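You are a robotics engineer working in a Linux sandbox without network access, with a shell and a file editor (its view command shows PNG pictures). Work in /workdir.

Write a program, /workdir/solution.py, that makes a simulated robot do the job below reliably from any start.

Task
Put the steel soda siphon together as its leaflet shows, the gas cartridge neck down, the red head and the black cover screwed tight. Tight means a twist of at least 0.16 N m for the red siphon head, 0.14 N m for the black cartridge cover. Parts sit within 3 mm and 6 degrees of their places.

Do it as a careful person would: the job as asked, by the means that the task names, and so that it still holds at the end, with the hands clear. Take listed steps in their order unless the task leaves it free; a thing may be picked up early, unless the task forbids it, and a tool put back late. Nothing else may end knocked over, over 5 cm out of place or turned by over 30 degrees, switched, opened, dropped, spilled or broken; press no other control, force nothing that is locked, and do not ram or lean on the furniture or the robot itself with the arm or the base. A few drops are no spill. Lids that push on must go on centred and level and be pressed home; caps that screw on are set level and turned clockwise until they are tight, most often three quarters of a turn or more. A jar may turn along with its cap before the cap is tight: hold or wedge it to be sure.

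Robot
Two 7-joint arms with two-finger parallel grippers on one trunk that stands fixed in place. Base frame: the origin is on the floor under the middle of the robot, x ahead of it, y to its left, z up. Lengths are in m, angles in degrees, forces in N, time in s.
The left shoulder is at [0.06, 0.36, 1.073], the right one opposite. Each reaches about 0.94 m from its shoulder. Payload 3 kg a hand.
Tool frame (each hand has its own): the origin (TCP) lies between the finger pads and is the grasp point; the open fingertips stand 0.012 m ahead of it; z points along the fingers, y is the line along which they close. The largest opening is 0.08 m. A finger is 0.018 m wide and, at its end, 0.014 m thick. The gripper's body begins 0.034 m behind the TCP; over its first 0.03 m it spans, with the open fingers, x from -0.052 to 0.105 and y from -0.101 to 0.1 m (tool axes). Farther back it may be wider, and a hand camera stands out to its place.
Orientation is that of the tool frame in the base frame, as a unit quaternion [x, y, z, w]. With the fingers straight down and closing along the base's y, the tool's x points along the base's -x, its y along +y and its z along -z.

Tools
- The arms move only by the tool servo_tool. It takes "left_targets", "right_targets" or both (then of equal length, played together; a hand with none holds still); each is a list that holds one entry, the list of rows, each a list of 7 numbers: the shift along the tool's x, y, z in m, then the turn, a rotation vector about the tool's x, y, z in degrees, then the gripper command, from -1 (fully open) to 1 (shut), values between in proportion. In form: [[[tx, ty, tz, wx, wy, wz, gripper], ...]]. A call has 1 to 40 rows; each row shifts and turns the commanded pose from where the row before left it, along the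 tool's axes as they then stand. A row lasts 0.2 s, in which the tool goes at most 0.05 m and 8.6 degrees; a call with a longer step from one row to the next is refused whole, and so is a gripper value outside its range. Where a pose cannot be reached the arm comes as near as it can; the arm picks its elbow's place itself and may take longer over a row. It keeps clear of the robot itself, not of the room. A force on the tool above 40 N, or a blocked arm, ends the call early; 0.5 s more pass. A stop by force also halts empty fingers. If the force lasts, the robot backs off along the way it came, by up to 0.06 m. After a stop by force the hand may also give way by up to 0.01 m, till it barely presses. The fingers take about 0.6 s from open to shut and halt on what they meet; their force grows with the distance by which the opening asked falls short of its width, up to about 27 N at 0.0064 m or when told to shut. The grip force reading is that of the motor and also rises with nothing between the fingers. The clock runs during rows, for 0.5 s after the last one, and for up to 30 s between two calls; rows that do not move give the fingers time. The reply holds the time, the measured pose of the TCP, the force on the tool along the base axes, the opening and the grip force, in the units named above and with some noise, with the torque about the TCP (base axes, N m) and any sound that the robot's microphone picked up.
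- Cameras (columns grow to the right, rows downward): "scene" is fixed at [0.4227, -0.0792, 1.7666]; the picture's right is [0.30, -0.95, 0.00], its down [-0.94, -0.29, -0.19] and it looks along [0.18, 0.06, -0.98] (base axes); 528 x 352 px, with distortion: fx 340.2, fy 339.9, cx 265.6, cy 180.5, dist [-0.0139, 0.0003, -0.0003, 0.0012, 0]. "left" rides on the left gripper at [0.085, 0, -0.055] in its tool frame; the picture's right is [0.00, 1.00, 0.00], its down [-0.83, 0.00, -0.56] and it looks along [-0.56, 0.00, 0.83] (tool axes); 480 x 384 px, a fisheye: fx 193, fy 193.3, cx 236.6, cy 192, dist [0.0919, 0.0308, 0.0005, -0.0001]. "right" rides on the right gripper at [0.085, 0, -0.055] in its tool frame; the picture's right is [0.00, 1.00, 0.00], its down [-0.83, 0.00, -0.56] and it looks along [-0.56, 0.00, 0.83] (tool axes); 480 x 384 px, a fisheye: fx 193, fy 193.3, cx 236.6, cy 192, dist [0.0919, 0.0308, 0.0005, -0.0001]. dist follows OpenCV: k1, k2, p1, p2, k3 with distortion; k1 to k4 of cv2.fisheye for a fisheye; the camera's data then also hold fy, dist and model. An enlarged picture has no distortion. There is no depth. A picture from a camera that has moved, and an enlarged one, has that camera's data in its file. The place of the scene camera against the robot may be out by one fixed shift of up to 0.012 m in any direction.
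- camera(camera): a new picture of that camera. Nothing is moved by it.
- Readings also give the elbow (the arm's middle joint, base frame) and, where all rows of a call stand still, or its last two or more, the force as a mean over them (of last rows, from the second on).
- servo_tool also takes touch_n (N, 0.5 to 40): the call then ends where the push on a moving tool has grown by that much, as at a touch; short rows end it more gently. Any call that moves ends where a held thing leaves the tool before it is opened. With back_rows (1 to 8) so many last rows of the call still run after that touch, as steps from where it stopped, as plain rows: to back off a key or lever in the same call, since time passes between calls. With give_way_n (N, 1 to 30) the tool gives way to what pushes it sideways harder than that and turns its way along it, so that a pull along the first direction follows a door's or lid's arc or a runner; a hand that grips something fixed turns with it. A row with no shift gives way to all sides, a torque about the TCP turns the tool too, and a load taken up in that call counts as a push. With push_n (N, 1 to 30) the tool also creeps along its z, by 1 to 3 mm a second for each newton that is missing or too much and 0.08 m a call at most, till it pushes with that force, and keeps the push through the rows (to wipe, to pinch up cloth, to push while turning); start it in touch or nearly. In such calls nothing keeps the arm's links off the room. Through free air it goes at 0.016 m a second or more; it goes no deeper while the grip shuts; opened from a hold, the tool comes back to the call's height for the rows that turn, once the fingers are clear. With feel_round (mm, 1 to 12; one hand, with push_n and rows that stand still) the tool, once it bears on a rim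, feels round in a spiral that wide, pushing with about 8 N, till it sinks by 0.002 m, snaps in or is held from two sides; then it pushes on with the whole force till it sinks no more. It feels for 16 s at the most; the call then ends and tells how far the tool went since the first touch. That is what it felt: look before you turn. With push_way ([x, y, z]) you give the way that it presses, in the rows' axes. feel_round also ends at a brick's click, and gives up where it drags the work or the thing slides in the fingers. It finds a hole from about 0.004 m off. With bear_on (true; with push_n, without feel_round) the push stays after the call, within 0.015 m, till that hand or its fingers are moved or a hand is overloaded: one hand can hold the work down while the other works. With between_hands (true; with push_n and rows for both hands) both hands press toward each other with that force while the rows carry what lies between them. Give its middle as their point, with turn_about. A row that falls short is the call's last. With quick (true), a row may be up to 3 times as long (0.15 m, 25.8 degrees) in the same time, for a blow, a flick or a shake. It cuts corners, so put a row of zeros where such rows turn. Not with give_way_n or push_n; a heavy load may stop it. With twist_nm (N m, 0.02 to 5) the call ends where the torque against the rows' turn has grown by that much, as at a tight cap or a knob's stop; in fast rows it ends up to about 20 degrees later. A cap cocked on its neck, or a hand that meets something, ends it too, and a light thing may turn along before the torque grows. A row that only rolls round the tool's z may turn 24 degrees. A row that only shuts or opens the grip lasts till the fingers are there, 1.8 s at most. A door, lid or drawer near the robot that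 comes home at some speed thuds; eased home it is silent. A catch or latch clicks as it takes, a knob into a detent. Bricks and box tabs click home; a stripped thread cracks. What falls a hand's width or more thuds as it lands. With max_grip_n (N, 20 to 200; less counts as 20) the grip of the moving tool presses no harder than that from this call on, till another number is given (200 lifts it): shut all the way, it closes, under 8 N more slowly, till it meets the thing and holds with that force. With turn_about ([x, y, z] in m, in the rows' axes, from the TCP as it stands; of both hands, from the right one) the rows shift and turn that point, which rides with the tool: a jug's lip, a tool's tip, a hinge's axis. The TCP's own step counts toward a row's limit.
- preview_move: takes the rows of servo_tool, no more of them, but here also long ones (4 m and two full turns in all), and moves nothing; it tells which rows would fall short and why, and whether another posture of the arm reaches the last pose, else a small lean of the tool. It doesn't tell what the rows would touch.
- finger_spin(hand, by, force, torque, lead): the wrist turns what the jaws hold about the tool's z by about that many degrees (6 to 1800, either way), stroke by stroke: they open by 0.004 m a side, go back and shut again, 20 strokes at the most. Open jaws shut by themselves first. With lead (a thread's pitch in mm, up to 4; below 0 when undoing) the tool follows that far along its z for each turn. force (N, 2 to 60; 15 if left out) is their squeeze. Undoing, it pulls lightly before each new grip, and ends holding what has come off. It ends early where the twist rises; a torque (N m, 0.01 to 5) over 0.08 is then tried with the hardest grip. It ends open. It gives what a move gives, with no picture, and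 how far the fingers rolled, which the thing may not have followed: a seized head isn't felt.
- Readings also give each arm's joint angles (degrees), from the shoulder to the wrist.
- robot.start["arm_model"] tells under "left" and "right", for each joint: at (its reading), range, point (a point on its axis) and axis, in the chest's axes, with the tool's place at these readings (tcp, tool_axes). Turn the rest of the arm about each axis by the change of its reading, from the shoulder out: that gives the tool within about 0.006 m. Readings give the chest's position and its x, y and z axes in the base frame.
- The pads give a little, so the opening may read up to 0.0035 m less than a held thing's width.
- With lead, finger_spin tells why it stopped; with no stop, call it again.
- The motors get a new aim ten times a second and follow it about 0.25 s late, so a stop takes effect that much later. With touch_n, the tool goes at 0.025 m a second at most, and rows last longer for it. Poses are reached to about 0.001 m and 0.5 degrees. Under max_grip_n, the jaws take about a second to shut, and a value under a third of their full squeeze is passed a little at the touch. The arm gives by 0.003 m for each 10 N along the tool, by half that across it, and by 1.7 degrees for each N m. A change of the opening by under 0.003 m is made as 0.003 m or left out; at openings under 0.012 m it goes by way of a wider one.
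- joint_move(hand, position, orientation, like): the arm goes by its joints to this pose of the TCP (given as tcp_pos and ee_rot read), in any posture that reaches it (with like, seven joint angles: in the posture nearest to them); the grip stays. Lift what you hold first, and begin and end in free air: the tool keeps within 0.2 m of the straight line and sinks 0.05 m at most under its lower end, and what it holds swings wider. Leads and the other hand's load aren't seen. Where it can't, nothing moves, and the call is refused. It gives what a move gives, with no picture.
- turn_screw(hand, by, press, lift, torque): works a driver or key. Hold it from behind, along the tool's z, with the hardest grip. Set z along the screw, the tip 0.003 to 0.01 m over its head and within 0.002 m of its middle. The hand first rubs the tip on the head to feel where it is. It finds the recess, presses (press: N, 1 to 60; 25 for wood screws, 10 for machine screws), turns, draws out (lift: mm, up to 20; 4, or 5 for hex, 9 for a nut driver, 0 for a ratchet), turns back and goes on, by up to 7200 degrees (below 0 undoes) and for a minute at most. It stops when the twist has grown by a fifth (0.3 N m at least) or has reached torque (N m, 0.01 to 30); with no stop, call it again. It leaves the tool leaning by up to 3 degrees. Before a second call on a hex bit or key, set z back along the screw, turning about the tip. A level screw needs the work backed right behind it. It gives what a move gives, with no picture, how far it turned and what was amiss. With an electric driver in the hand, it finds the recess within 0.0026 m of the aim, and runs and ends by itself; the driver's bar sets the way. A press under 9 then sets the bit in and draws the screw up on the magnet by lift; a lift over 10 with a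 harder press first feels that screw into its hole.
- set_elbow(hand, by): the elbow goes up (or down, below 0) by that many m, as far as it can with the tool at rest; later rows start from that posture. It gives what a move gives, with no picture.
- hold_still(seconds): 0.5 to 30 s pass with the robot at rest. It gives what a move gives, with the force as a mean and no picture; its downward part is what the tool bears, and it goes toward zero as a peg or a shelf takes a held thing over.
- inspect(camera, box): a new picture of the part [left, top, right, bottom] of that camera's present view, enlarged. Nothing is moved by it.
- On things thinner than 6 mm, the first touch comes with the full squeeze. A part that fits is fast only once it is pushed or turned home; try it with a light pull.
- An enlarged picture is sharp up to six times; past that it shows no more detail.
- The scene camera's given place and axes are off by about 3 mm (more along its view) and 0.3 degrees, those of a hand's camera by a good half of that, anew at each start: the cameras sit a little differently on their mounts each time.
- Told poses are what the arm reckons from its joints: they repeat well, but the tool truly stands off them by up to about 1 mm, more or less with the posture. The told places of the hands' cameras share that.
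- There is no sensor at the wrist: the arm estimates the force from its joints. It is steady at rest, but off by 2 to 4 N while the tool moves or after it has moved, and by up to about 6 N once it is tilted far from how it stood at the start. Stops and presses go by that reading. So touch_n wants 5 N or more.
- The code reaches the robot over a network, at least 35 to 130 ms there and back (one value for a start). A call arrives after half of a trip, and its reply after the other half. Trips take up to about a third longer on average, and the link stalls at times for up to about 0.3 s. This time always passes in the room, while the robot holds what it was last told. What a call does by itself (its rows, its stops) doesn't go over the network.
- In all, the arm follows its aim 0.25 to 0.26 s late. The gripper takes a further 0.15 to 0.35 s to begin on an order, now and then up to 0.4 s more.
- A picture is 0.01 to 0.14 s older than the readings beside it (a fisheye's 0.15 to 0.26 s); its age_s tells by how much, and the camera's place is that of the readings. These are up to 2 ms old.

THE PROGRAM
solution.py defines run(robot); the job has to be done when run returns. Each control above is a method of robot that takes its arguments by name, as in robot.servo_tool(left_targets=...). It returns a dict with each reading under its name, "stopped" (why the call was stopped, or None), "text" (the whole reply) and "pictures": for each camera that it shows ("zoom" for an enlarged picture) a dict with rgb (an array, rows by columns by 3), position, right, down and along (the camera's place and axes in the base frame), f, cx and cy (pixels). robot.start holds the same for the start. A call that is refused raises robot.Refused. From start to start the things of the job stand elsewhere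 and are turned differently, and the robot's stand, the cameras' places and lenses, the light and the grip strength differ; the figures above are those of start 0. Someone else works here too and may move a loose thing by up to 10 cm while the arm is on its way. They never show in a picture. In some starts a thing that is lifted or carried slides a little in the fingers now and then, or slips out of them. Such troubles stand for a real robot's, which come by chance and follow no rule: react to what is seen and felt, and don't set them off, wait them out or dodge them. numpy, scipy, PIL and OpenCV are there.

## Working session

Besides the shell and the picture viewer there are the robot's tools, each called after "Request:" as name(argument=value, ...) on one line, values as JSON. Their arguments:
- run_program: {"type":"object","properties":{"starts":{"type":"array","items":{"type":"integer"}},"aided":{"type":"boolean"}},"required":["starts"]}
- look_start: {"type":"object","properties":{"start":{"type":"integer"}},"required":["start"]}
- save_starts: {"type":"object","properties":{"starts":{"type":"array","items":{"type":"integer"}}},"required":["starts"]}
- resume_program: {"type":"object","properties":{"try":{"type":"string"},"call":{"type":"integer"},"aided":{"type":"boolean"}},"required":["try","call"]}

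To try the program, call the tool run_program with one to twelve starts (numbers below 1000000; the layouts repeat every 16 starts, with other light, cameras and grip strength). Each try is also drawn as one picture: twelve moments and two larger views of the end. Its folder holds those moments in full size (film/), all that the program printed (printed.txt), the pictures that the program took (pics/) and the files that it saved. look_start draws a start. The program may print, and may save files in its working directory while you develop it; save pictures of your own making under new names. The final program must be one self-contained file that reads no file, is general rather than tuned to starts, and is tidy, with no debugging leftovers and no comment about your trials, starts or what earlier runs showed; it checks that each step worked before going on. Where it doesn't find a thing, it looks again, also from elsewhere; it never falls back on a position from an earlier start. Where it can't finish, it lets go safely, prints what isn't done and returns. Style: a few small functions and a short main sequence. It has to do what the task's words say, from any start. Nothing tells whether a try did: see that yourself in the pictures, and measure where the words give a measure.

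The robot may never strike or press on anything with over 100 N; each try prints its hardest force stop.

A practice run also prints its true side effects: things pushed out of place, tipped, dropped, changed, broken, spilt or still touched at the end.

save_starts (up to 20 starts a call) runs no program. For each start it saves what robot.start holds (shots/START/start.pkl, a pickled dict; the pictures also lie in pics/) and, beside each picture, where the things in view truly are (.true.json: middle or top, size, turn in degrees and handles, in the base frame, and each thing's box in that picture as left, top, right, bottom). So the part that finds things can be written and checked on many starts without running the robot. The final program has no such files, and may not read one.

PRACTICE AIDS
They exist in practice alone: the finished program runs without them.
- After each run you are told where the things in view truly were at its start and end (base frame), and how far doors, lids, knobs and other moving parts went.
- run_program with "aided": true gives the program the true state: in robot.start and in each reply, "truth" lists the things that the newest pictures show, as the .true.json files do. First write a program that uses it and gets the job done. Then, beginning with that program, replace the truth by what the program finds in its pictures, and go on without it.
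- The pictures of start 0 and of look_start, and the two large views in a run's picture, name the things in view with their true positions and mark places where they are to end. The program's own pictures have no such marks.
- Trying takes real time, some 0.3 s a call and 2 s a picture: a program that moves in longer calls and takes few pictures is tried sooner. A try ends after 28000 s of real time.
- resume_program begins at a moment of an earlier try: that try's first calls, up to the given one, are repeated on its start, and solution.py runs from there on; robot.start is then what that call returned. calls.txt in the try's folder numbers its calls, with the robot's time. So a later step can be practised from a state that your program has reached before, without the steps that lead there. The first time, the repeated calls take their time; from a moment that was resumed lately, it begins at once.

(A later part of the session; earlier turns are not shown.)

```bash
cd /workdir && ls -la . src dev runs && cat src/a_geom.py src/b_parts.py src/c_see.py
```

```text
.:
total 76
drwxr-xr-x  8 agent agent  4096 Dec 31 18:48 .
drwxr-xr-x 22 root  root   4096 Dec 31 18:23 ..
drwxr-xr-x  2 agent agent  4096 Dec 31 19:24 dev
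drwxr-xr-x  2 agent agent  4096 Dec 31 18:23 pics
drwxr-xr-x 26 agent agent  4096 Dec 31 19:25 runs
drwxr-xr-x 18 agent agent  4096 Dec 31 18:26 shots
-rw-r--r--  1 agent agent 38794 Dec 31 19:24 solution.py
drwxr-xr-x  2 agent agent  4096 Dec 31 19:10 src
drwxr-xr-x  3 agent agent  4096 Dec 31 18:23 start0

dev:
total 6336
drwxr-xr-x 2 agent agent    4096 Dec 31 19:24 .
drwxr-xr-x 8 agent agent    4096 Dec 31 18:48 ..
-rw-r--r-- 1 agent agent 1864477 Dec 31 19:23 a.png
-rw-r--r-- 1 agent agent    3879 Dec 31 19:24 aided.py
-rw-r--r-- 1 agent agent    3054 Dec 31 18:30 base0.py
-rw-r--r-- 1 agent agent     876 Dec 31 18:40 common.py
-rw-r--r-- 1 agent agent    2636 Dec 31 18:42 exp1.py
-rw-r--r-- 1 agent agent    1652 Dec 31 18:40 exp2.py
-rw-r--r-- 1 agent agent    1909 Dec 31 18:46 exp3.py
-rw-r--r-- 1 agent agent     967 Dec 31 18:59 exp4.py
-rw-r--r-- 1 agent agent     350 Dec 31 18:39 fake.py
-rw-r--r-- 1 agent agent 2234426 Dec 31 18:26 m0.png
-rw-r--r-- 1 agent agent 2262508 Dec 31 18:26 m1.png
-rw-r--r-- 1 agent agent     340 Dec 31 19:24 m1.py
-rw-r--r-- 1 agent agent    1407 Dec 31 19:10 m2.py
-rwxr-xr-x 1 agent agent      48 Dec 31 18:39 mk.sh
-rwxr-xr-x 1 agent agent     376 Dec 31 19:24 mkr.sh
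-rw-r--r-- 1 agent agent     646 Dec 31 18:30 mont.py
-rw-r--r-- 1 agent agent    3697 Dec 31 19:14 refine.py
-rw-r--r-- 1 agent agent     344 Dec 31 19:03 showfits.py
-rw-r--r-- 1 agent agent     759 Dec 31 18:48 t1.py
-rw-r--r-- 1 agent agent     652 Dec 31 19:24 t10.py
-rw-r--r-- 1 agent agent    2049 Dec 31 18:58 t2.py
-rw-r--r-- 1 agent agent     369 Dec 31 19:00 t3.py
-rw-r--r-- 1 agent agent     722 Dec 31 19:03 t4.py
-rw-r--r-- 1 agent agent    1123 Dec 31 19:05 t5.py
-rw-r--r-- 1 agent agent     365 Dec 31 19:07 t6.py
-rw-r--r-- 1 agent agent    1466 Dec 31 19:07 t7.py
-rw-r--r-- 1 agent agent    1087 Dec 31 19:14 t8.py
-rw-r--r-- 1 agent agent     501 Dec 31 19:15 t9.py
-rw-r--r-- 1 agent agent    1222 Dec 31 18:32 tools.py
-rw-r--r-- 1 agent agent    1174 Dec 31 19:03 vis.py

runs:
total 104
drwxr-xr-x 26 agent agent 4096 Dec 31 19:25 .
drwxr-xr-x  8 agent agent 4096 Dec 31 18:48 ..
drwxr-xr-x  4 agent agent 4096 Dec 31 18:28 002_start9
drwxr-xr-x  4 agent agent 4096 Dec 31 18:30 003_start0
drwxr-xr-x  4 agent agent 4096 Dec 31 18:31 004_start0
drwxr-xr-x  4 agent agent 4096 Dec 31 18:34 005_start0
drwxr-xr-x  4 agent agent 4096 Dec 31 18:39 006_start0
drwxr-xr-x  4 agent agent 4096 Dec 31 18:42 007_start9
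drwxr-xr-x  4 agent agent 4096 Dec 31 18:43 008_start0
drwxr-xr-x  4 agent agent 4096 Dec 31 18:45 009_start1
drwxr-xr-x  4 agent agent 4096 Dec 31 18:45 009_start4
drwxr-xr-x  4 agent agent 4096 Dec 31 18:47 010_start16
drwxr-xr-x  4 agent agent 4096 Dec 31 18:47 010_start17
drwxr-xr-x  4 agent agent 4096 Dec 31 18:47 010_start18
drwxr-xr-x  4 agent agent 4096 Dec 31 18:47 010_start19
drwxr-xr-x  4 agent agent 4096 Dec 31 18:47 010_start20
drwxr-xr-x  4 agent agent 4096 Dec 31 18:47 010_start21
drwxr-xr-x  4 agent agent 4096 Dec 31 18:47 010_start22
drwxr-xr-x  4 agent agent 4096 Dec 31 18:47 010_start23
drwxr-xr-x  4 agent agent 4096 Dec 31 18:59 011_start16
drwxr-xr-x  4 agent agent 4096 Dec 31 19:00 012_start16
drwxr-xr-x  4 agent agent 4096 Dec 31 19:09 013_start14
drwxr-xr-x  4 agent agent 4096 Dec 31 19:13 014_start14
drwxr-xr-x  4 agent agent 4096 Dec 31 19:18 015_start14
drwxr-xr-x  4 agent agent 4096 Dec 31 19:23 016_start14
drwxr-xr-x  4 agent agent 4096 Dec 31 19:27 017_start14

src:
total 56
drwxr-xr-x 2 agent agent 4096 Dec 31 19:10 .
drwxr-xr-x 8 agent agent 4096 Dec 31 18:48 ..
-rw-r--r-- 1 agent agent 1265 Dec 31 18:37 a_geom.py
-rw-r--r-- 1 agent agent 5087 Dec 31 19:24 b_parts.py
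-rw-r--r-- 1 agent agent 6235 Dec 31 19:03 c_see.py
-rw-r--r-- 1 agent agent 8157 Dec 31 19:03 d_arm.py
-rw-r--r-- 1 agent agent 4682 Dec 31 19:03 e_move.py
-rw-r--r-- 1 agent agent 9149 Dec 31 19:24 g_job.py
"""Puts the steel soda siphon together in the order of its leaflet."""
import itertools
from collections import namedtuple

import cv2
import numpy as np
from scipy.spatial.transform import Rotation

X, Y, UP = np.eye(3)
TABLE = 0.74


class Trouble(Exception):
    """A step that did not work."""


# ---------------------------------------------------------------- geometry

def unit(v):
    return v / np.maximum(np.linalg.norm(v, axis=-1, keepdims=True), 1e-12)


def heading(degrees):
    return turn(UP, degrees)[:3, 0]


def angle(a, b):
    return np.degrees(np.arccos(np.clip(unit(a) @ unit(b), -1, 1)))


def shift(*xyz):
    pose = np.eye(4)
    pose[:3, 3] = np.ravel(xyz)
    return pose


def turn(axis, degrees):
    pose = np.eye(4)
    pose[:3, :3] = Rotation.from_rotvec(degrees * np.asarray(axis), degrees=True).as_matrix()
    return pose


def frame(origin, z, x=(0.8, 0.5, 0.3)):
    """The pose at origin with this z axis and its x axis as near to x as can be."""
    pose = shift(origin)
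    y = unit(np.cross(z, x))
    pose[:3, :3] = np.column_stack([np.cross(y, unit(z)), y, unit(z)])
    return pose


def apply(pose, points):
    return points @ np.swapaxes(pose[..., :3, :3], -1, -2) + pose[..., None, :3, 3]


inverse = np.linalg.inv

# ---------------------------------------------------------------- the parts

class Part:
    """A round part. Its frame has the origin in the middle of its lower end, z up its axis."""

    def __init__(self, name, colour, profile, seat=0, floor=0, width=0, tight=0.0):
        self.name, self.colour = name, colour
        self.seat = seat / 1000      # height of its place over the flask's foot
        self.floor = floor / 1000    # the fingers stay above this height on the part
        self.width = width / 1000    # what the jaws then hold
        self.tight = tight           # the twist that it is screwed on with
        self.profile = np.reshape(profile, (-1, 2)) / 1000   # (radius, height), anticlockwise round the section
        self.radius, self.length = self.profile.max(0)
        walls = [(max(r0, r1), z1) for (r0, z0), (r1, z1) in zip(self.profile, self.profile[1:]) if z1 > z0]
        self.hull = [(r, z) for r, z in walls if not any(wide >= r and high > z for wide, high in walls)]
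        section = cv2.fillPoly(np.zeros((1700, 420), np.uint8), [np.int32(self.profile * 1e4).round() + 5], 1)
        section[:, :7] = section[:, 7:8]
        self.section = cv2.erode(section, np.ones((5, 5), np.uint8)) > 0

    def contains(self, points):
        column = np.clip(np.hypot(points[..., 0], points[..., 1]) * 1e4 + 5.5, 0, 419).astype(int)
        return self.section[np.clip(points[..., 2] * 1e4 + 5.5, 0, 1699).astype(int), column]

    def edges(self, eye, spacing):
        """Points on the rims and outlines that face the eye, and the way each edge runs."""
        runs = np.roll(self.profile, -1, 0) - self.profile
        normals = unit(runs[:, ::-1] * [1, -1])
        far, bearing = np.hypot(*eye[:2]), np.arctan2(eye[1], eye[0])
        found = []
        for (r, z), (dr, dz), normal, before in zip(self.profile, runs, normals, np.roll(normals, 1, 0)):
            a = np.linspace(0, 2 * np.pi, int(2 * np.pi * r / spacing), endpoint=False)
            front = np.stack([far * np.cos(a - bearing) - r, 0 * a + eye[2] - z], 1) @ np.stack([normal, before], 1) > 0
            a = a[front.any(1) if normal @ before < 0.8 else front[:, 0] != front[:, 1]]
            found.append(np.stack([r * np.cos(a), r * np.sin(a), z + 0 * a, -np.sin(a), np.cos(a), 0 * a], 1))
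            if dz > 0 and abs(graze := (r - normal[1] * (eye[2] - z) / normal[0]) / far) < 1:
                for a in bearing + np.arccos(graze) * np.array([-1, 1]):
                    start, run = np.array([[r], [dr]]) * [np.cos(a), np.sin(a), 0] + np.outer([z, dz], UP)
                    shares = np.arange(spacing / 2, np.hypot(dr, dz), spacing) / np.hypot(dr, dz)
                    found.append(np.array([[*start + s * run, *unit(run)] for s in shares]).reshape(-1, 6))
        return np.hsplit(np.vstack(found), 2)


FLASK = Part("flask", "black", [40, 0, 40, 10, 30.2, 17, 30.2, 99.4, 30.3, 99.4, 30.3, 105.2, 30.2, 105.2,
                                30.2, 127.4, 26.6, 139, 15.5, 149, 15.5, 164, 14.5, 165, 12, 165, 10.9, 164, 10.9, 1],
             floor=150, width=31)
SLEEVE = Part("white sleeve", "white", [7.3, 0, 8.8, 0, 10.4, 4, 10.4, 40, 14.8, 40, 14.8, 48, 8.9, 48, 7.3, 46],
              seat=125, floor=41.5, width=29.5)
TUBE = Part("blue riser tube", "blue", [0, 0, 3.4, 0, 3.4, 113, 6.6, 119, 6.6, 125, 14.8, 125, 14.8, 128, 6.5, 128,
                                        6.5, 137.5, 5, 139, 0, 139], seat=48, floor=129.5, width=13)
GASKET = Part("gasket", "black", [8.1, 0, 14.8, 0, 14.8, 8, 8.1, 8, 7, 7, 7, 1], seat=176, floor=1.5, width=29.5)
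HEAD = Part("red head", "red", [17.6, 0, 21, 0, 21, 39, 17.4, 42, 12.3, 42, 12.3, 63, 11, 64, 9.6, 64, 9.6, 38, 0, 38,
                                0, 34, 16.2, 34, 16.2, 1.4], seat=150, floor=44.5, width=24.5, tight=0.16)
HEAD.hull.append((0.05, 0.039))   # the spout and the lever
VALVE = Part("brass valve", "brass", [0, 0, 7.5, 0, 8.7, 2, 8.7, 32, 6.6, 32, 4.7, 26, 4.7, 18, 0, 18],
             seat=192, floor=24, width=17.5)
CARTRIDGE = Part("gas cartridge", "steel", [0, 0, 3, 0, 4.1, 1, 4.1, 17, 8.9, 28, 8.9, 57, 3, 66, 0, 66],
                 seat=210, floor=38, width=18)
COVER = Part("black cover", "black", [13.8, 0, 16, 0, 16, 68, 15, 73.6, 7.7, 78, 0, 78, 0, 73, 12.6, 73, 12.6, 1.3],
             seat=202, floor=48, width=32, tight=0.14)
ONTO = {SLEEVE: FLASK, TUBE: SLEEVE, GASKET: TUBE, HEAD: FLASK, VALVE: HEAD, CARTRIDGE: VALVE, COVER: HEAD}
ORDER = list(ONTO)


class Fingers:
    """The sharp edges of the wide open fingers, in the tool's frame."""
    length = 0.02
    LINES = np.array([[9, 49.1, -4.5, 9, 49.1, 7.5], [9, 54.2, -4.5, 9, 54.2, 7.5], [9, 41.5, 9.5, 9, 48, 9.5],
                      [9, 41, -5.4, 9, 47, -5.4], [-9, 41, -5.4, -9, 47, -5.4]]) / 1000

    def contains(self, points):
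        return np.zeros(points.shape[:-1], bool)

    def edges(self, eye, spacing):
        starts, ends = np.hsplit(np.vstack([self.LINES, self.LINES * [1, -1, 1, 1, -1, 1]]), 2)
        return np.linspace(starts, ends, 12).reshape(-1, 3), np.tile(unit(ends - starts), (12, 1))

# ---------------------------------------------------------------- seeing

Thing = namedtuple("Thing", "part pose")
Block = namedtuple("Block", "pose half radius")   # a box, widened by radius round its z axis
CAMERA = frame((0.085, 0, -0.055), (-0.562, 0, 0.827), Y)   # in the tool's frame


class View:
    """A picture of a hand's camera, which sits off its told place by offset; the fingers stood gap apart."""

    def __init__(self, picture, offset=(0, 0, 0), gap=None):
        self.lens, self.rgb = picture, picture["rgb"].astype(np.float32)
        self.tool = frame(picture["position"], np.array(picture["along"]), picture["right"]) @ inverse(CAMERA)
        self.pose = self.tool @ shift(offset) @ CAMERA
        self.eye = self.pose[:3, 3]
        self.shade = [] if gap is None else [Block(self.tool @ shift(0, 0, -0.073), (0.023, 0.104, 0.04), 0)] + [
            Block(self.tool @ shift(0, side * (gap / 2 + y), z), half, 0) for side in (1, -1)
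            for y, z, half in ((0.007, 0.003, (0.0095, 0.0075, 0.009)), (0.025, -0.02, (0.011, 0.017, 0.015)))]

    def project(self, points):
        x, y, z = np.moveaxis((points - self.eye) @ self.pose[:3, :3], -1, 0)
        if self.lens.get("model") == "fisheye":
            off = np.hypot(x, y) + 1e-9
            a = np.arctan2(off, z)
            scale = a * np.polyval([*self.lens["dist"][::-1], 1], a * a) / off
        else:
            scale = 1 / np.maximum(z, 1e-6)
        return np.stack([self.lens["cx"] + self.lens["f"] * scale * x,
                         self.lens["cy"] + self.lens.get("fy", self.lens["f"]) * scale * y], -1)

    def hidden(self, points, things):
        """Which points lie outside the picture, or behind the hand or one of the things."""
        pixels = self.project(points)
        out = ((pixels < 4) | (pixels > np.array(self.rgb.shape[1::-1]) - 5)).any(1)
        rays = self.eye - points
        near = points[:, None] + unit(rays)[:, None] * np.geomspace(0.0005, 0.2, 90)[:, None]
        for part, pose in things:
            out |= part.contains(apply(inverse(pose), near)).any(1)
        for block in self.shade:
            start, way = apply(inverse(block.pose), points), rays @ block.pose[:3, :3] + 1e-12
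            ends = (np.multiply.outer([-1, 1], block.half)[:, None] - start) / way
            out |= np.maximum(ends.min(0).max(1), 0) < np.minimum(ends.max(0).min(1), 1)
        return out


def sample(image, pixels):
    maps = pixels.astype(np.float32).reshape(len(pixels), -1, 2)
    return cv2.remap(image, maps, None, cv2.INTER_LINEAR).reshape(*pixels.shape[:-1], -1)


def edge_scan(view, thing, solids, pivot, reach):
    """Edge strength across each visible edge of the thing, and how a small move about the pivot shifts that edge."""
    part, pose = thing
    points, runs = part.edges(apply(inverse(pose), view.eye[None])[0], 0.0012)
    points, runs = apply(pose, points), runs @ pose[:3, :3].T
    seen = ~view.hidden(points, solids)
    points, runs = points[seen], runs[seen]
    if not seen.any():
        return np.zeros((0, 2 * SCAN + 1)), np.zeros((0, 6))
    pixels = view.project(points)
    along = unit(view.project(points + 1e-5 * runs) - pixels)
    across = along[:, ::-1] * [1, -1]
    step = max(0.6, reach * view.lens["f"] / np.linalg.norm(points[0] - view.eye) / SCAN)
    image = cv2.GaussianBlur(np.sqrt(view.rgb + 10), None, max(0.9, 0.7 * step))
    grid = (pixels[:, None, None] + across[:, None, None] * step * np.arange(-SCAN - 2, SCAN + 3)[:, None, None]
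            + along[:, None, None] * np.linspace(-3, 3, 5)[:, None])
    strips = sample(image, grid).mean(2)
    slope = np.linalg.norm(strips[:, 2:] - strips[:, :-2], axis=2) / min(step, 1.5)
    peaks = (slope[:, 1:-1] >= slope[:, :-2]) & (slope[:, 1:-1] > slope[:, 2:])
    peaks &= ((grid[:, 2:-2, 2] > 3) & (grid[:, 2:-2, 2] < np.array(view.rgb.shape[1::-1]) - 4)).all(-1)
    axes = pivot[:3, :3].T
    moves = [*axes[:, None], *np.cross(axes[:, None], points - pivot[:3, 3])]
    shifts = np.stack([np.sum((view.project(points + 1e-5 * m) - pixels) * across, 1) for m in moves], 1)
    return peaks * slope[:, 1:-1] ** 2 / (slope[:, 1:-1] ** 2 + EDGE ** 2), shifts / (1e-5 * step)


SCAN, EDGE = 36, 0.25


def fit(view, things, pivot, doubt, others=()):
    """Moves things as one about the pivot frame, by about doubt (mm and degrees), till their edges meet the picture's.

    Returns the things and the share of their edges that the picture bears out.
    """
    doubt = np.array(doubt) * np.repeat([0.001, np.pi / 180], 3)
    moved, rng = np.zeros(6), np.random.default_rng(0)
    offsets = np.arange(-SCAN, SCAN + 1.0)
    reach = 2.5 * doubt[:3].max() + doubt[3:].max() * things[0].part.length
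    for narrow, starts in ((1, 150), (0.4, 40), (0.12, 1), (0, 1)):
        scans = [edge_scan(view, thing, [*things, *others], pivot, narrow * reach) for thing in things]
        edges, shifts = (np.vstack(arrays) for arrays in zip(*scans))
        if len(edges) < 25:
            return things, 0.0
        shifts = shifts * doubt
        moves = rng.normal(size=(starts, 6)) * narrow * (np.arange(starts) > 0)[:, None]
        for blur in (5, 3, 2, 1.3)[2 * (starts == 1):]:
            kernel = np.exp(-0.5 * ((offsets[:, None] - offsets) / blur) ** 2)
            mass, moment = edges @ kernel, (edges * offsets) @ kernel
            for _ in range(5):
                at = np.arange(len(edges)), np.clip(moves @ shifts.T + SCAN + 0.5, 0, 2 * SCAN).astype(int)
                weight = np.minimum(mass[at], 1) / (4 * blur ** 2)
                normal = np.einsum("kn,ni,nj->kij", weight, shifts, shifts, optimize=True) + np.eye(6)
                pull = (weight * moment[at] / (mass[at] + 1e-9)) @ shifts - moved
                moves = np.linalg.solve(normal, pull[..., None])[..., 0]
        support = np.minimum(mass[at], 1).mean(1)
        best = np.argmax(support - 0.004 * np.sum((moves + moved) ** 2, 1))
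        moved += moves[best]
        step = moves[best] * doubt
        change = pivot @ shift(step[:3]) @ turn(step[3:], 180 / np.pi) @ inverse(pivot)
        things, pivot = [Thing(part, change @ pose) for part, pose in things], pivot @ shift(step[:3])
    return things, support[best]
```

```bash
cd /workdir && cat src/d_arm.py src/e_move.py
```

```text
# ---------------------------------------------------------------- collisions and reach

def hull(things):
    return [Block(pose @ shift(0, 0, z / 2), (0, 0, z / 2), r) for part, pose in things for r, z in part.hull]


def distance(block, points):
    local = np.abs((points - block.pose[:3, 3]) @ block.pose[:3, :3]) - block.half
    side = np.hypot(np.maximum(local[..., 0], 0), np.maximum(local[..., 1], 0)) - block.radius
    return np.hypot(np.maximum(side, 0), np.maximum(local[..., 2], 0))


def clearances(room, spheres):
    """For each set of spheres (x, y, z, r), the least gap to each block of the room."""
    return np.stack([(distance(b, spheres[..., :3]) - spheres[..., 3]).min(-1) for b in room], -1)


def carried(pose, spheres):
    centres = apply(pose, spheres[:, :3])
    return np.concatenate([centres, np.broadcast_to(spheres[:, 3:], centres[..., :1].shape)], -1)


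def fill(low, high, radius, margin=0.0):
    """Spheres that fill a box given in mm."""
    ticks = [np.linspace(a + radius, b - radius, int((b - a) / (1.6 * radius) + 0.8)) for a, b in zip(low, high)]
    return np.array([[*p, radius + margin] for p in itertools.product(*ticks)]) / 1000


PALM = np.vstack([fill((-22, -103, -112), (22, 103, -34), 13, 3),
                  fill((-52, -17, -84), (-28, 17, -44), 10, 4),
                  fill((72, -19, -86), (112, 19, -47), 13, 4),
                  fill((22, -12, -100), (80, 12, -68), 12, 4),
                  fill((-30, -100, -160), (30, 100, -105), 27, 4)])
FINGER = np.vstack([fill((-9, 0, -5), (9, 15, 12.5), 3.6), fill((-11, 10, -34), (11, 27, -5), 7)])


def hand_spheres(gap):
    finger = FINGER + [0, gap / 2, 0, 0]
    return np.vstack([PALM, finger, finger * [1, -1, 1, 1]])


def load_spheres(thing):
    return np.vstack([carried(thing.pose, np.array([[0, 0, h, r] for h in np.linspace(0.3 * r, z - 0.3 * r, int(z / r) + 1)]))
                      for r, z in thing.part.hull])


class Chain:
    """The kinematics of one arm, for many postures at once."""
    REST = np.array([25, 15, 0, 100, 0, 70, -45])
    SEEDS = np.array([[25, 20, 0, 90, roll, 70, spin] for roll in (0, 100, -100) for spin in (-150, -45, 60)], float)

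    def __init__(self, model, chest):
        self.at, self.axes = np.array(model["at"]), unit(np.array(model["axis"]))
        self.points = np.array(model["point"]) + chest
        self.low, self.high = np.array(model["range"]).T
        self.tool = frame(model["tcp"] + chest, *np.array(model["tool_axes"])[[2, 0]])
        self.inward = -np.sign(self.points[0, 1])

    def links(self, q):
        """The joints' points and axes and the tool's pose for each row of joint angles."""
        pose, points, axes = np.tile(np.eye(4), (len(q), 1, 1)), [], []
        for point, axis, turned in zip(self.points, self.axes, np.radians(q - self.at).T[..., None, None]):
            skew = np.cross(np.eye(3), axis)
            points.append(pose[:, :3, :3] @ point + pose[:, :3, 3])
            axes.append(pose[:, :3, :3] @ axis)
            pose[:, :3, :3] = pose[:, :3, :3] @ (np.eye(3) + np.sin(turned) * skew + (1 - np.cos(turned)) * skew @ skew)
            pose[:, :3, 3] = points[-1] - pose[:, :3, :3] @ point
        return np.stack(points, 1), np.stack(axes, 1), pose @ self.tool

    def spheres(self, q):
        """Spheres round the elbow, the forearm and the wrist."""
        points, axes, tool = self.links(q)
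        wrist, side = points[:, 5], self.inward * axes[:, 5]
        back = axes[:, 4] * np.sign(np.sum(axes[:, 4] * (points[:, 3] - wrist), 1, keepdims=True))
        spheres = [(wrist + b * back + s * side, r) for b, s, r in (
            (0, 0, .06), (0, .075, .062), (.06, .085, .048), (.12, .08, .048), (.18, .04, .068), (.25, 0, .072), (.32, 0, .075))]
        spheres += [(tool[:, :3, 3] - z * tool[:, :3, 2], .054) for z in (.145, .19, .25)]
        spheres += [((wrist + tool[:, :3, 3] - .19 * tool[:, :3, 2]) / 2, .06), (points[:, 3], .11)]
        return np.stack([np.column_stack([c, np.full(len(q), r)]) for c, r in spheres], 1)

    def solve(self, goals, q, rounds, ease=0.0):
        """Joint angles near q for the goal poses, and which of them are reached."""
        for left in range(rounds, -1, -1):
            points, axes, tool = self.links(q)
            twist = Rotation.from_matrix(goals[:, :3, :3] @ np.swapaxes(tool[:, :3, :3], 1, 2)).as_rotvec()
            miss = np.hstack([goals[:, :3, 3] - tool[:, :3, 3], 0.25 * twist])[..., None]
            if not left:
                return q, np.linalg.norm(miss, axis=(1, 2)) < 0.001
            moves = np.concatenate([np.cross(axes, tool[:, None, :3, 3] - points), 0.25 * axes], 2)
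            jacobian = np.swapaxes(moves, 1, 2)
            away = np.exp((self.low - q) / 15) - np.exp((q - self.high) / 15) + (self.REST - q) / 400
            drift = ease * (left > 5) * away[..., None]
            step = drift + moves @ np.linalg.solve(jacobian @ moves + 3e-4 * np.eye(6), miss - jacobian @ drift)
            step = np.degrees(step[..., 0])
            q = np.clip(q + step / np.maximum(1, np.abs(step).max(1, keepdims=True) / 25), self.low + 5, self.high - 5)

    def strain(self, q):
        """How near postures come to a joint's end, a stretched arm or a straight wrist."""
        ends = np.exp((self.low - q) / 10) + np.exp((q - self.high) / 10)
        return (3 * ends.sum(-1) + 2 * np.exp((27 - q[..., 3]) / 10) + 2 * np.exp(-(q[..., 5] / 18) ** 2)
                + 0.2 * np.mean(((q - self.REST) / 60) ** 2, -1))

    def follow(self, ways, hand, room):
        """For each way (a row of tool poses): the best joint angles along it, and their cost."""
        def crowding(spheres):
            gaps = clearances(room, spheres)
            return np.where(gaps > 0, np.exp(-np.maximum(gaps, 0) / 0.01), np.inf).sum(-1)

        cost = crowding(carried(ways, hand)).max(1)
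        which = np.repeat(np.flatnonzero(cost < np.inf), len(self.SEEDS))
        best, paths = np.full(len(ways), np.inf), np.zeros((*ways.shape[:2], 7))
        if len(which):
            q, good = self.solve(ways[which, 0], np.resize(self.SEEDS, (len(which), 7)), 30, 0.4)
            which, path = which[good], q[good, None]
        for k in range(1, ways.shape[1]):
            if len(which):
                q, good = self.solve(ways[which, k], path[:, -1], 6)
                good &= np.abs(q - path[:, -1]).max(1) < 35
                which, path = which[good], np.concatenate([path, q[:, None]], 1)[good]
        if len(which):
            more = crowding(self.spheres(path.reshape(-1, 7))).reshape(path.shape[:2]) + self.strain(path)
            for way, total, angles in zip(which, cost[which] + more.max(1), path):
                if total < best[way]:
                    best[way], paths[way] = total, angles
        return paths, best

    def route(self, start, goal, hand, room):
        """Postures to pass from start to goal, joined by clear straight lines in joint space."""
        def gaps(q):
            return clearances(room, np.concatenate([carried(self.links(q)[2], hand), self.spheres(q)], 1))

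        def clear(a, b):
            q = np.linspace(a, b, int(np.abs(a - b).max() / 2.5) + 3)
            wanted = np.minimum(at_ends, 0) - 0.003 + 0.0005 * np.abs(q[:, None] - ends).max(2, keepdims=True)
            return (gaps(q) > np.minimum(wanted.min(1), 0.02)).all()

        def raised(q, by):
            pose = self.links(q[None])[2]
            return self.solve(shift(by * (UP + 0.4 * unit(self.points[0] - pose[0, :3, 3]))) @ pose, q[None], 12)[0][0]

        ends = np.array([start, goal])
        at_ends = gaps(ends)
        for up, down in sorted(itertools.product((0, 0.06, 0.12, 0.2, 0.3), repeat=2), key=sum):
            a, b = raised(start, up), raised(goal, down)
            for via in ([a, b], [a, raised((a + b) / 2, 0.15), b], [a, np.append(self.REST[:6] - [0, 35, 0, 0, 0, 0], b[6]), b]):
                stops = [start, *via, goal]
                if all(map(clear, stops, stops[1:])):
                    return [q for p, q in zip(stops, stops[1:]) if np.abs(p - q).max() > 0.5]
        raise Trouble("no clear way for the arm")


# ---------------------------------------------------------------- one arm

class Arm:
    """One arm with its hand and camera."""

    def __init__(self, robot, name):
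        self.robot, self.name = robot, name
        self.chain = Chain(robot.start["arm_model"][name], np.array(robot.start["chest position"]))
        self.lens = View(robot.start["pictures"][name])
        self.grip, self.held, self.offset = -1.0, None, np.zeros(3)   # held: a thing in the tool's frame
        self.read(robot.start)
        rest = frame((0.42, -0.44 * self.chain.inward, 1.14), -UP, -X)
        self.rest = self.chain.solve(rest[None], self.q[None], 30, 0.4)[0][0]

    def read(self, reply):
        self.pose = shift(reply[self.name + "_tcp_pos"])
        self.pose[:3, :3] = Rotation.from_quat(reply[self.name + "_ee_rot"]).as_matrix()
        self.q = np.array(reply[self.name + "_joint angles"])
        self.gap, self.stopped = reply[self.name + "_finger_gap"], reply["stopped"]
        self.reply = reply  #DEV
        return reply

    def spheres(self):
        return np.vstack([hand_spheres(self.gap)] + ([load_spheres(self.held)] if self.held else []))

    def blocks(self, q):
        """This arm in posture q, as an obstacle to the other."""
        hand = Block(self.chain.links(q[None])[2][0] @ shift(0, 0, -0.06), (0, 0, 0.075), 0.115)
        return [hand] + [Block(shift(s[:3]), (0, 0, s[3]), s[3]) for s in self.chain.spheres(q[None])[0]]

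    def servo(self, rows, **options):
        rows = [[*map(float, row), self.grip] for row in rows]
        for first in range(0, len(rows), 40):
            reply = self.read(self.robot.servo_tool(**{self.name + "_targets": [rows[first:first + 40]]}, **options))
            if self.stopped:
                break
        return reply

    def move(self, *goals, speed=0.1, **options):
        """Goes through the goal poses in straight lines."""
        rows = []
        for start, goal in zip((self.pose, *goals), goals):
            step = inverse(start) @ goal
            twist = Rotation.from_matrix(step[:3, :3]).as_rotvec(degrees=True)
            n = int(max(np.linalg.norm(step[:3, 3]) / (0.2 * speed), np.linalg.norm(twist) / 7)) + 1
            rows += [[*step[:3, 3] @ turn(twist, k / n)[:3, :3] / n, *twist / n] for k in range(n)]
        self.servo(rows, **options)
        if self.stopped and not options:
            raise Trouble(self.stopped)

    def jaws(self, gap, **options):
        self.grip = float(np.clip(1 - gap / 0.04, -1, 1))
        self.servo([[0] * 6], **options)

    def travel(self, q, room):
        """Goes by the joints to the posture q, round everything in the room."""
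        stops = [self.q, *self.chain.route(self.q, q, self.spheres(), room)]
        for a, b in zip(stops, stops[1:]):
            legs = np.linspace(a, b, int(np.abs(b - a).max() / 60) + 2)
            for start, end in zip(legs, legs[1:]):
                poses = self.chain.links(np.linspace(start, end, 13)[1:])[2]
                try:
                    self.read(self.robot.joint_move(
                        hand=self.name, position=poses[-1, :3, 3].tolist(), like=end.tolist(),
                        orientation=Rotation.from_matrix(poses[-1, :3, :3]).as_quat().tolist()))
                except self.robot.Refused:
                    print("REFUSED", start.round(), end.round(), poses[-1, :3, 3])  #DEV
                    self.move(*poses)
                if self.stopped:
                    raise Trouble(self.stopped)

    def look(self, points, margin=0.012):
        """An enlarged picture of the points and what is near them."""
        self.read(self.robot.hold_still(seconds=0.5))
        near = points[:, None] + margin * np.vstack([np.eye(3), -np.eye(3)])
        pixels = self.lens.project(apply(self.lens.tool @ inverse(self.pose), near.reshape(-1, 3)))
        middle = np.clip((pixels.min(0) + pixels.max(0)) / 2, 30, (450, 354))
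        half = np.clip(np.ptp(pixels, axis=0).max() / 2, 25, 125)
        box = np.clip([middle - half, middle + half], 0, (480, 384)).astype(int).ravel().tolist()
        return View(self.robot.inspect(camera=self.name, box=box)["pictures"]["zoom"], self.offset, self.gap)

    def calibrate(self):
        """Finds how the camera sits on the hand from a picture of the open fingers."""
        view = self.look(apply(self.pose, Fingers().edges(None, None)[0]), 0.005)
        view.shade = []
        (fingers,), support = fit(view, [Thing(Fingers(), view.tool)], view.tool, (2, 2, 2, 0.01, 0.01, 0.01))
        self.offset -= (inverse(view.tool) @ fingers.pose)[:3, 3]
        print("calibrated", self.name, self.offset * 1000, round(support, 2))  #DEV
```

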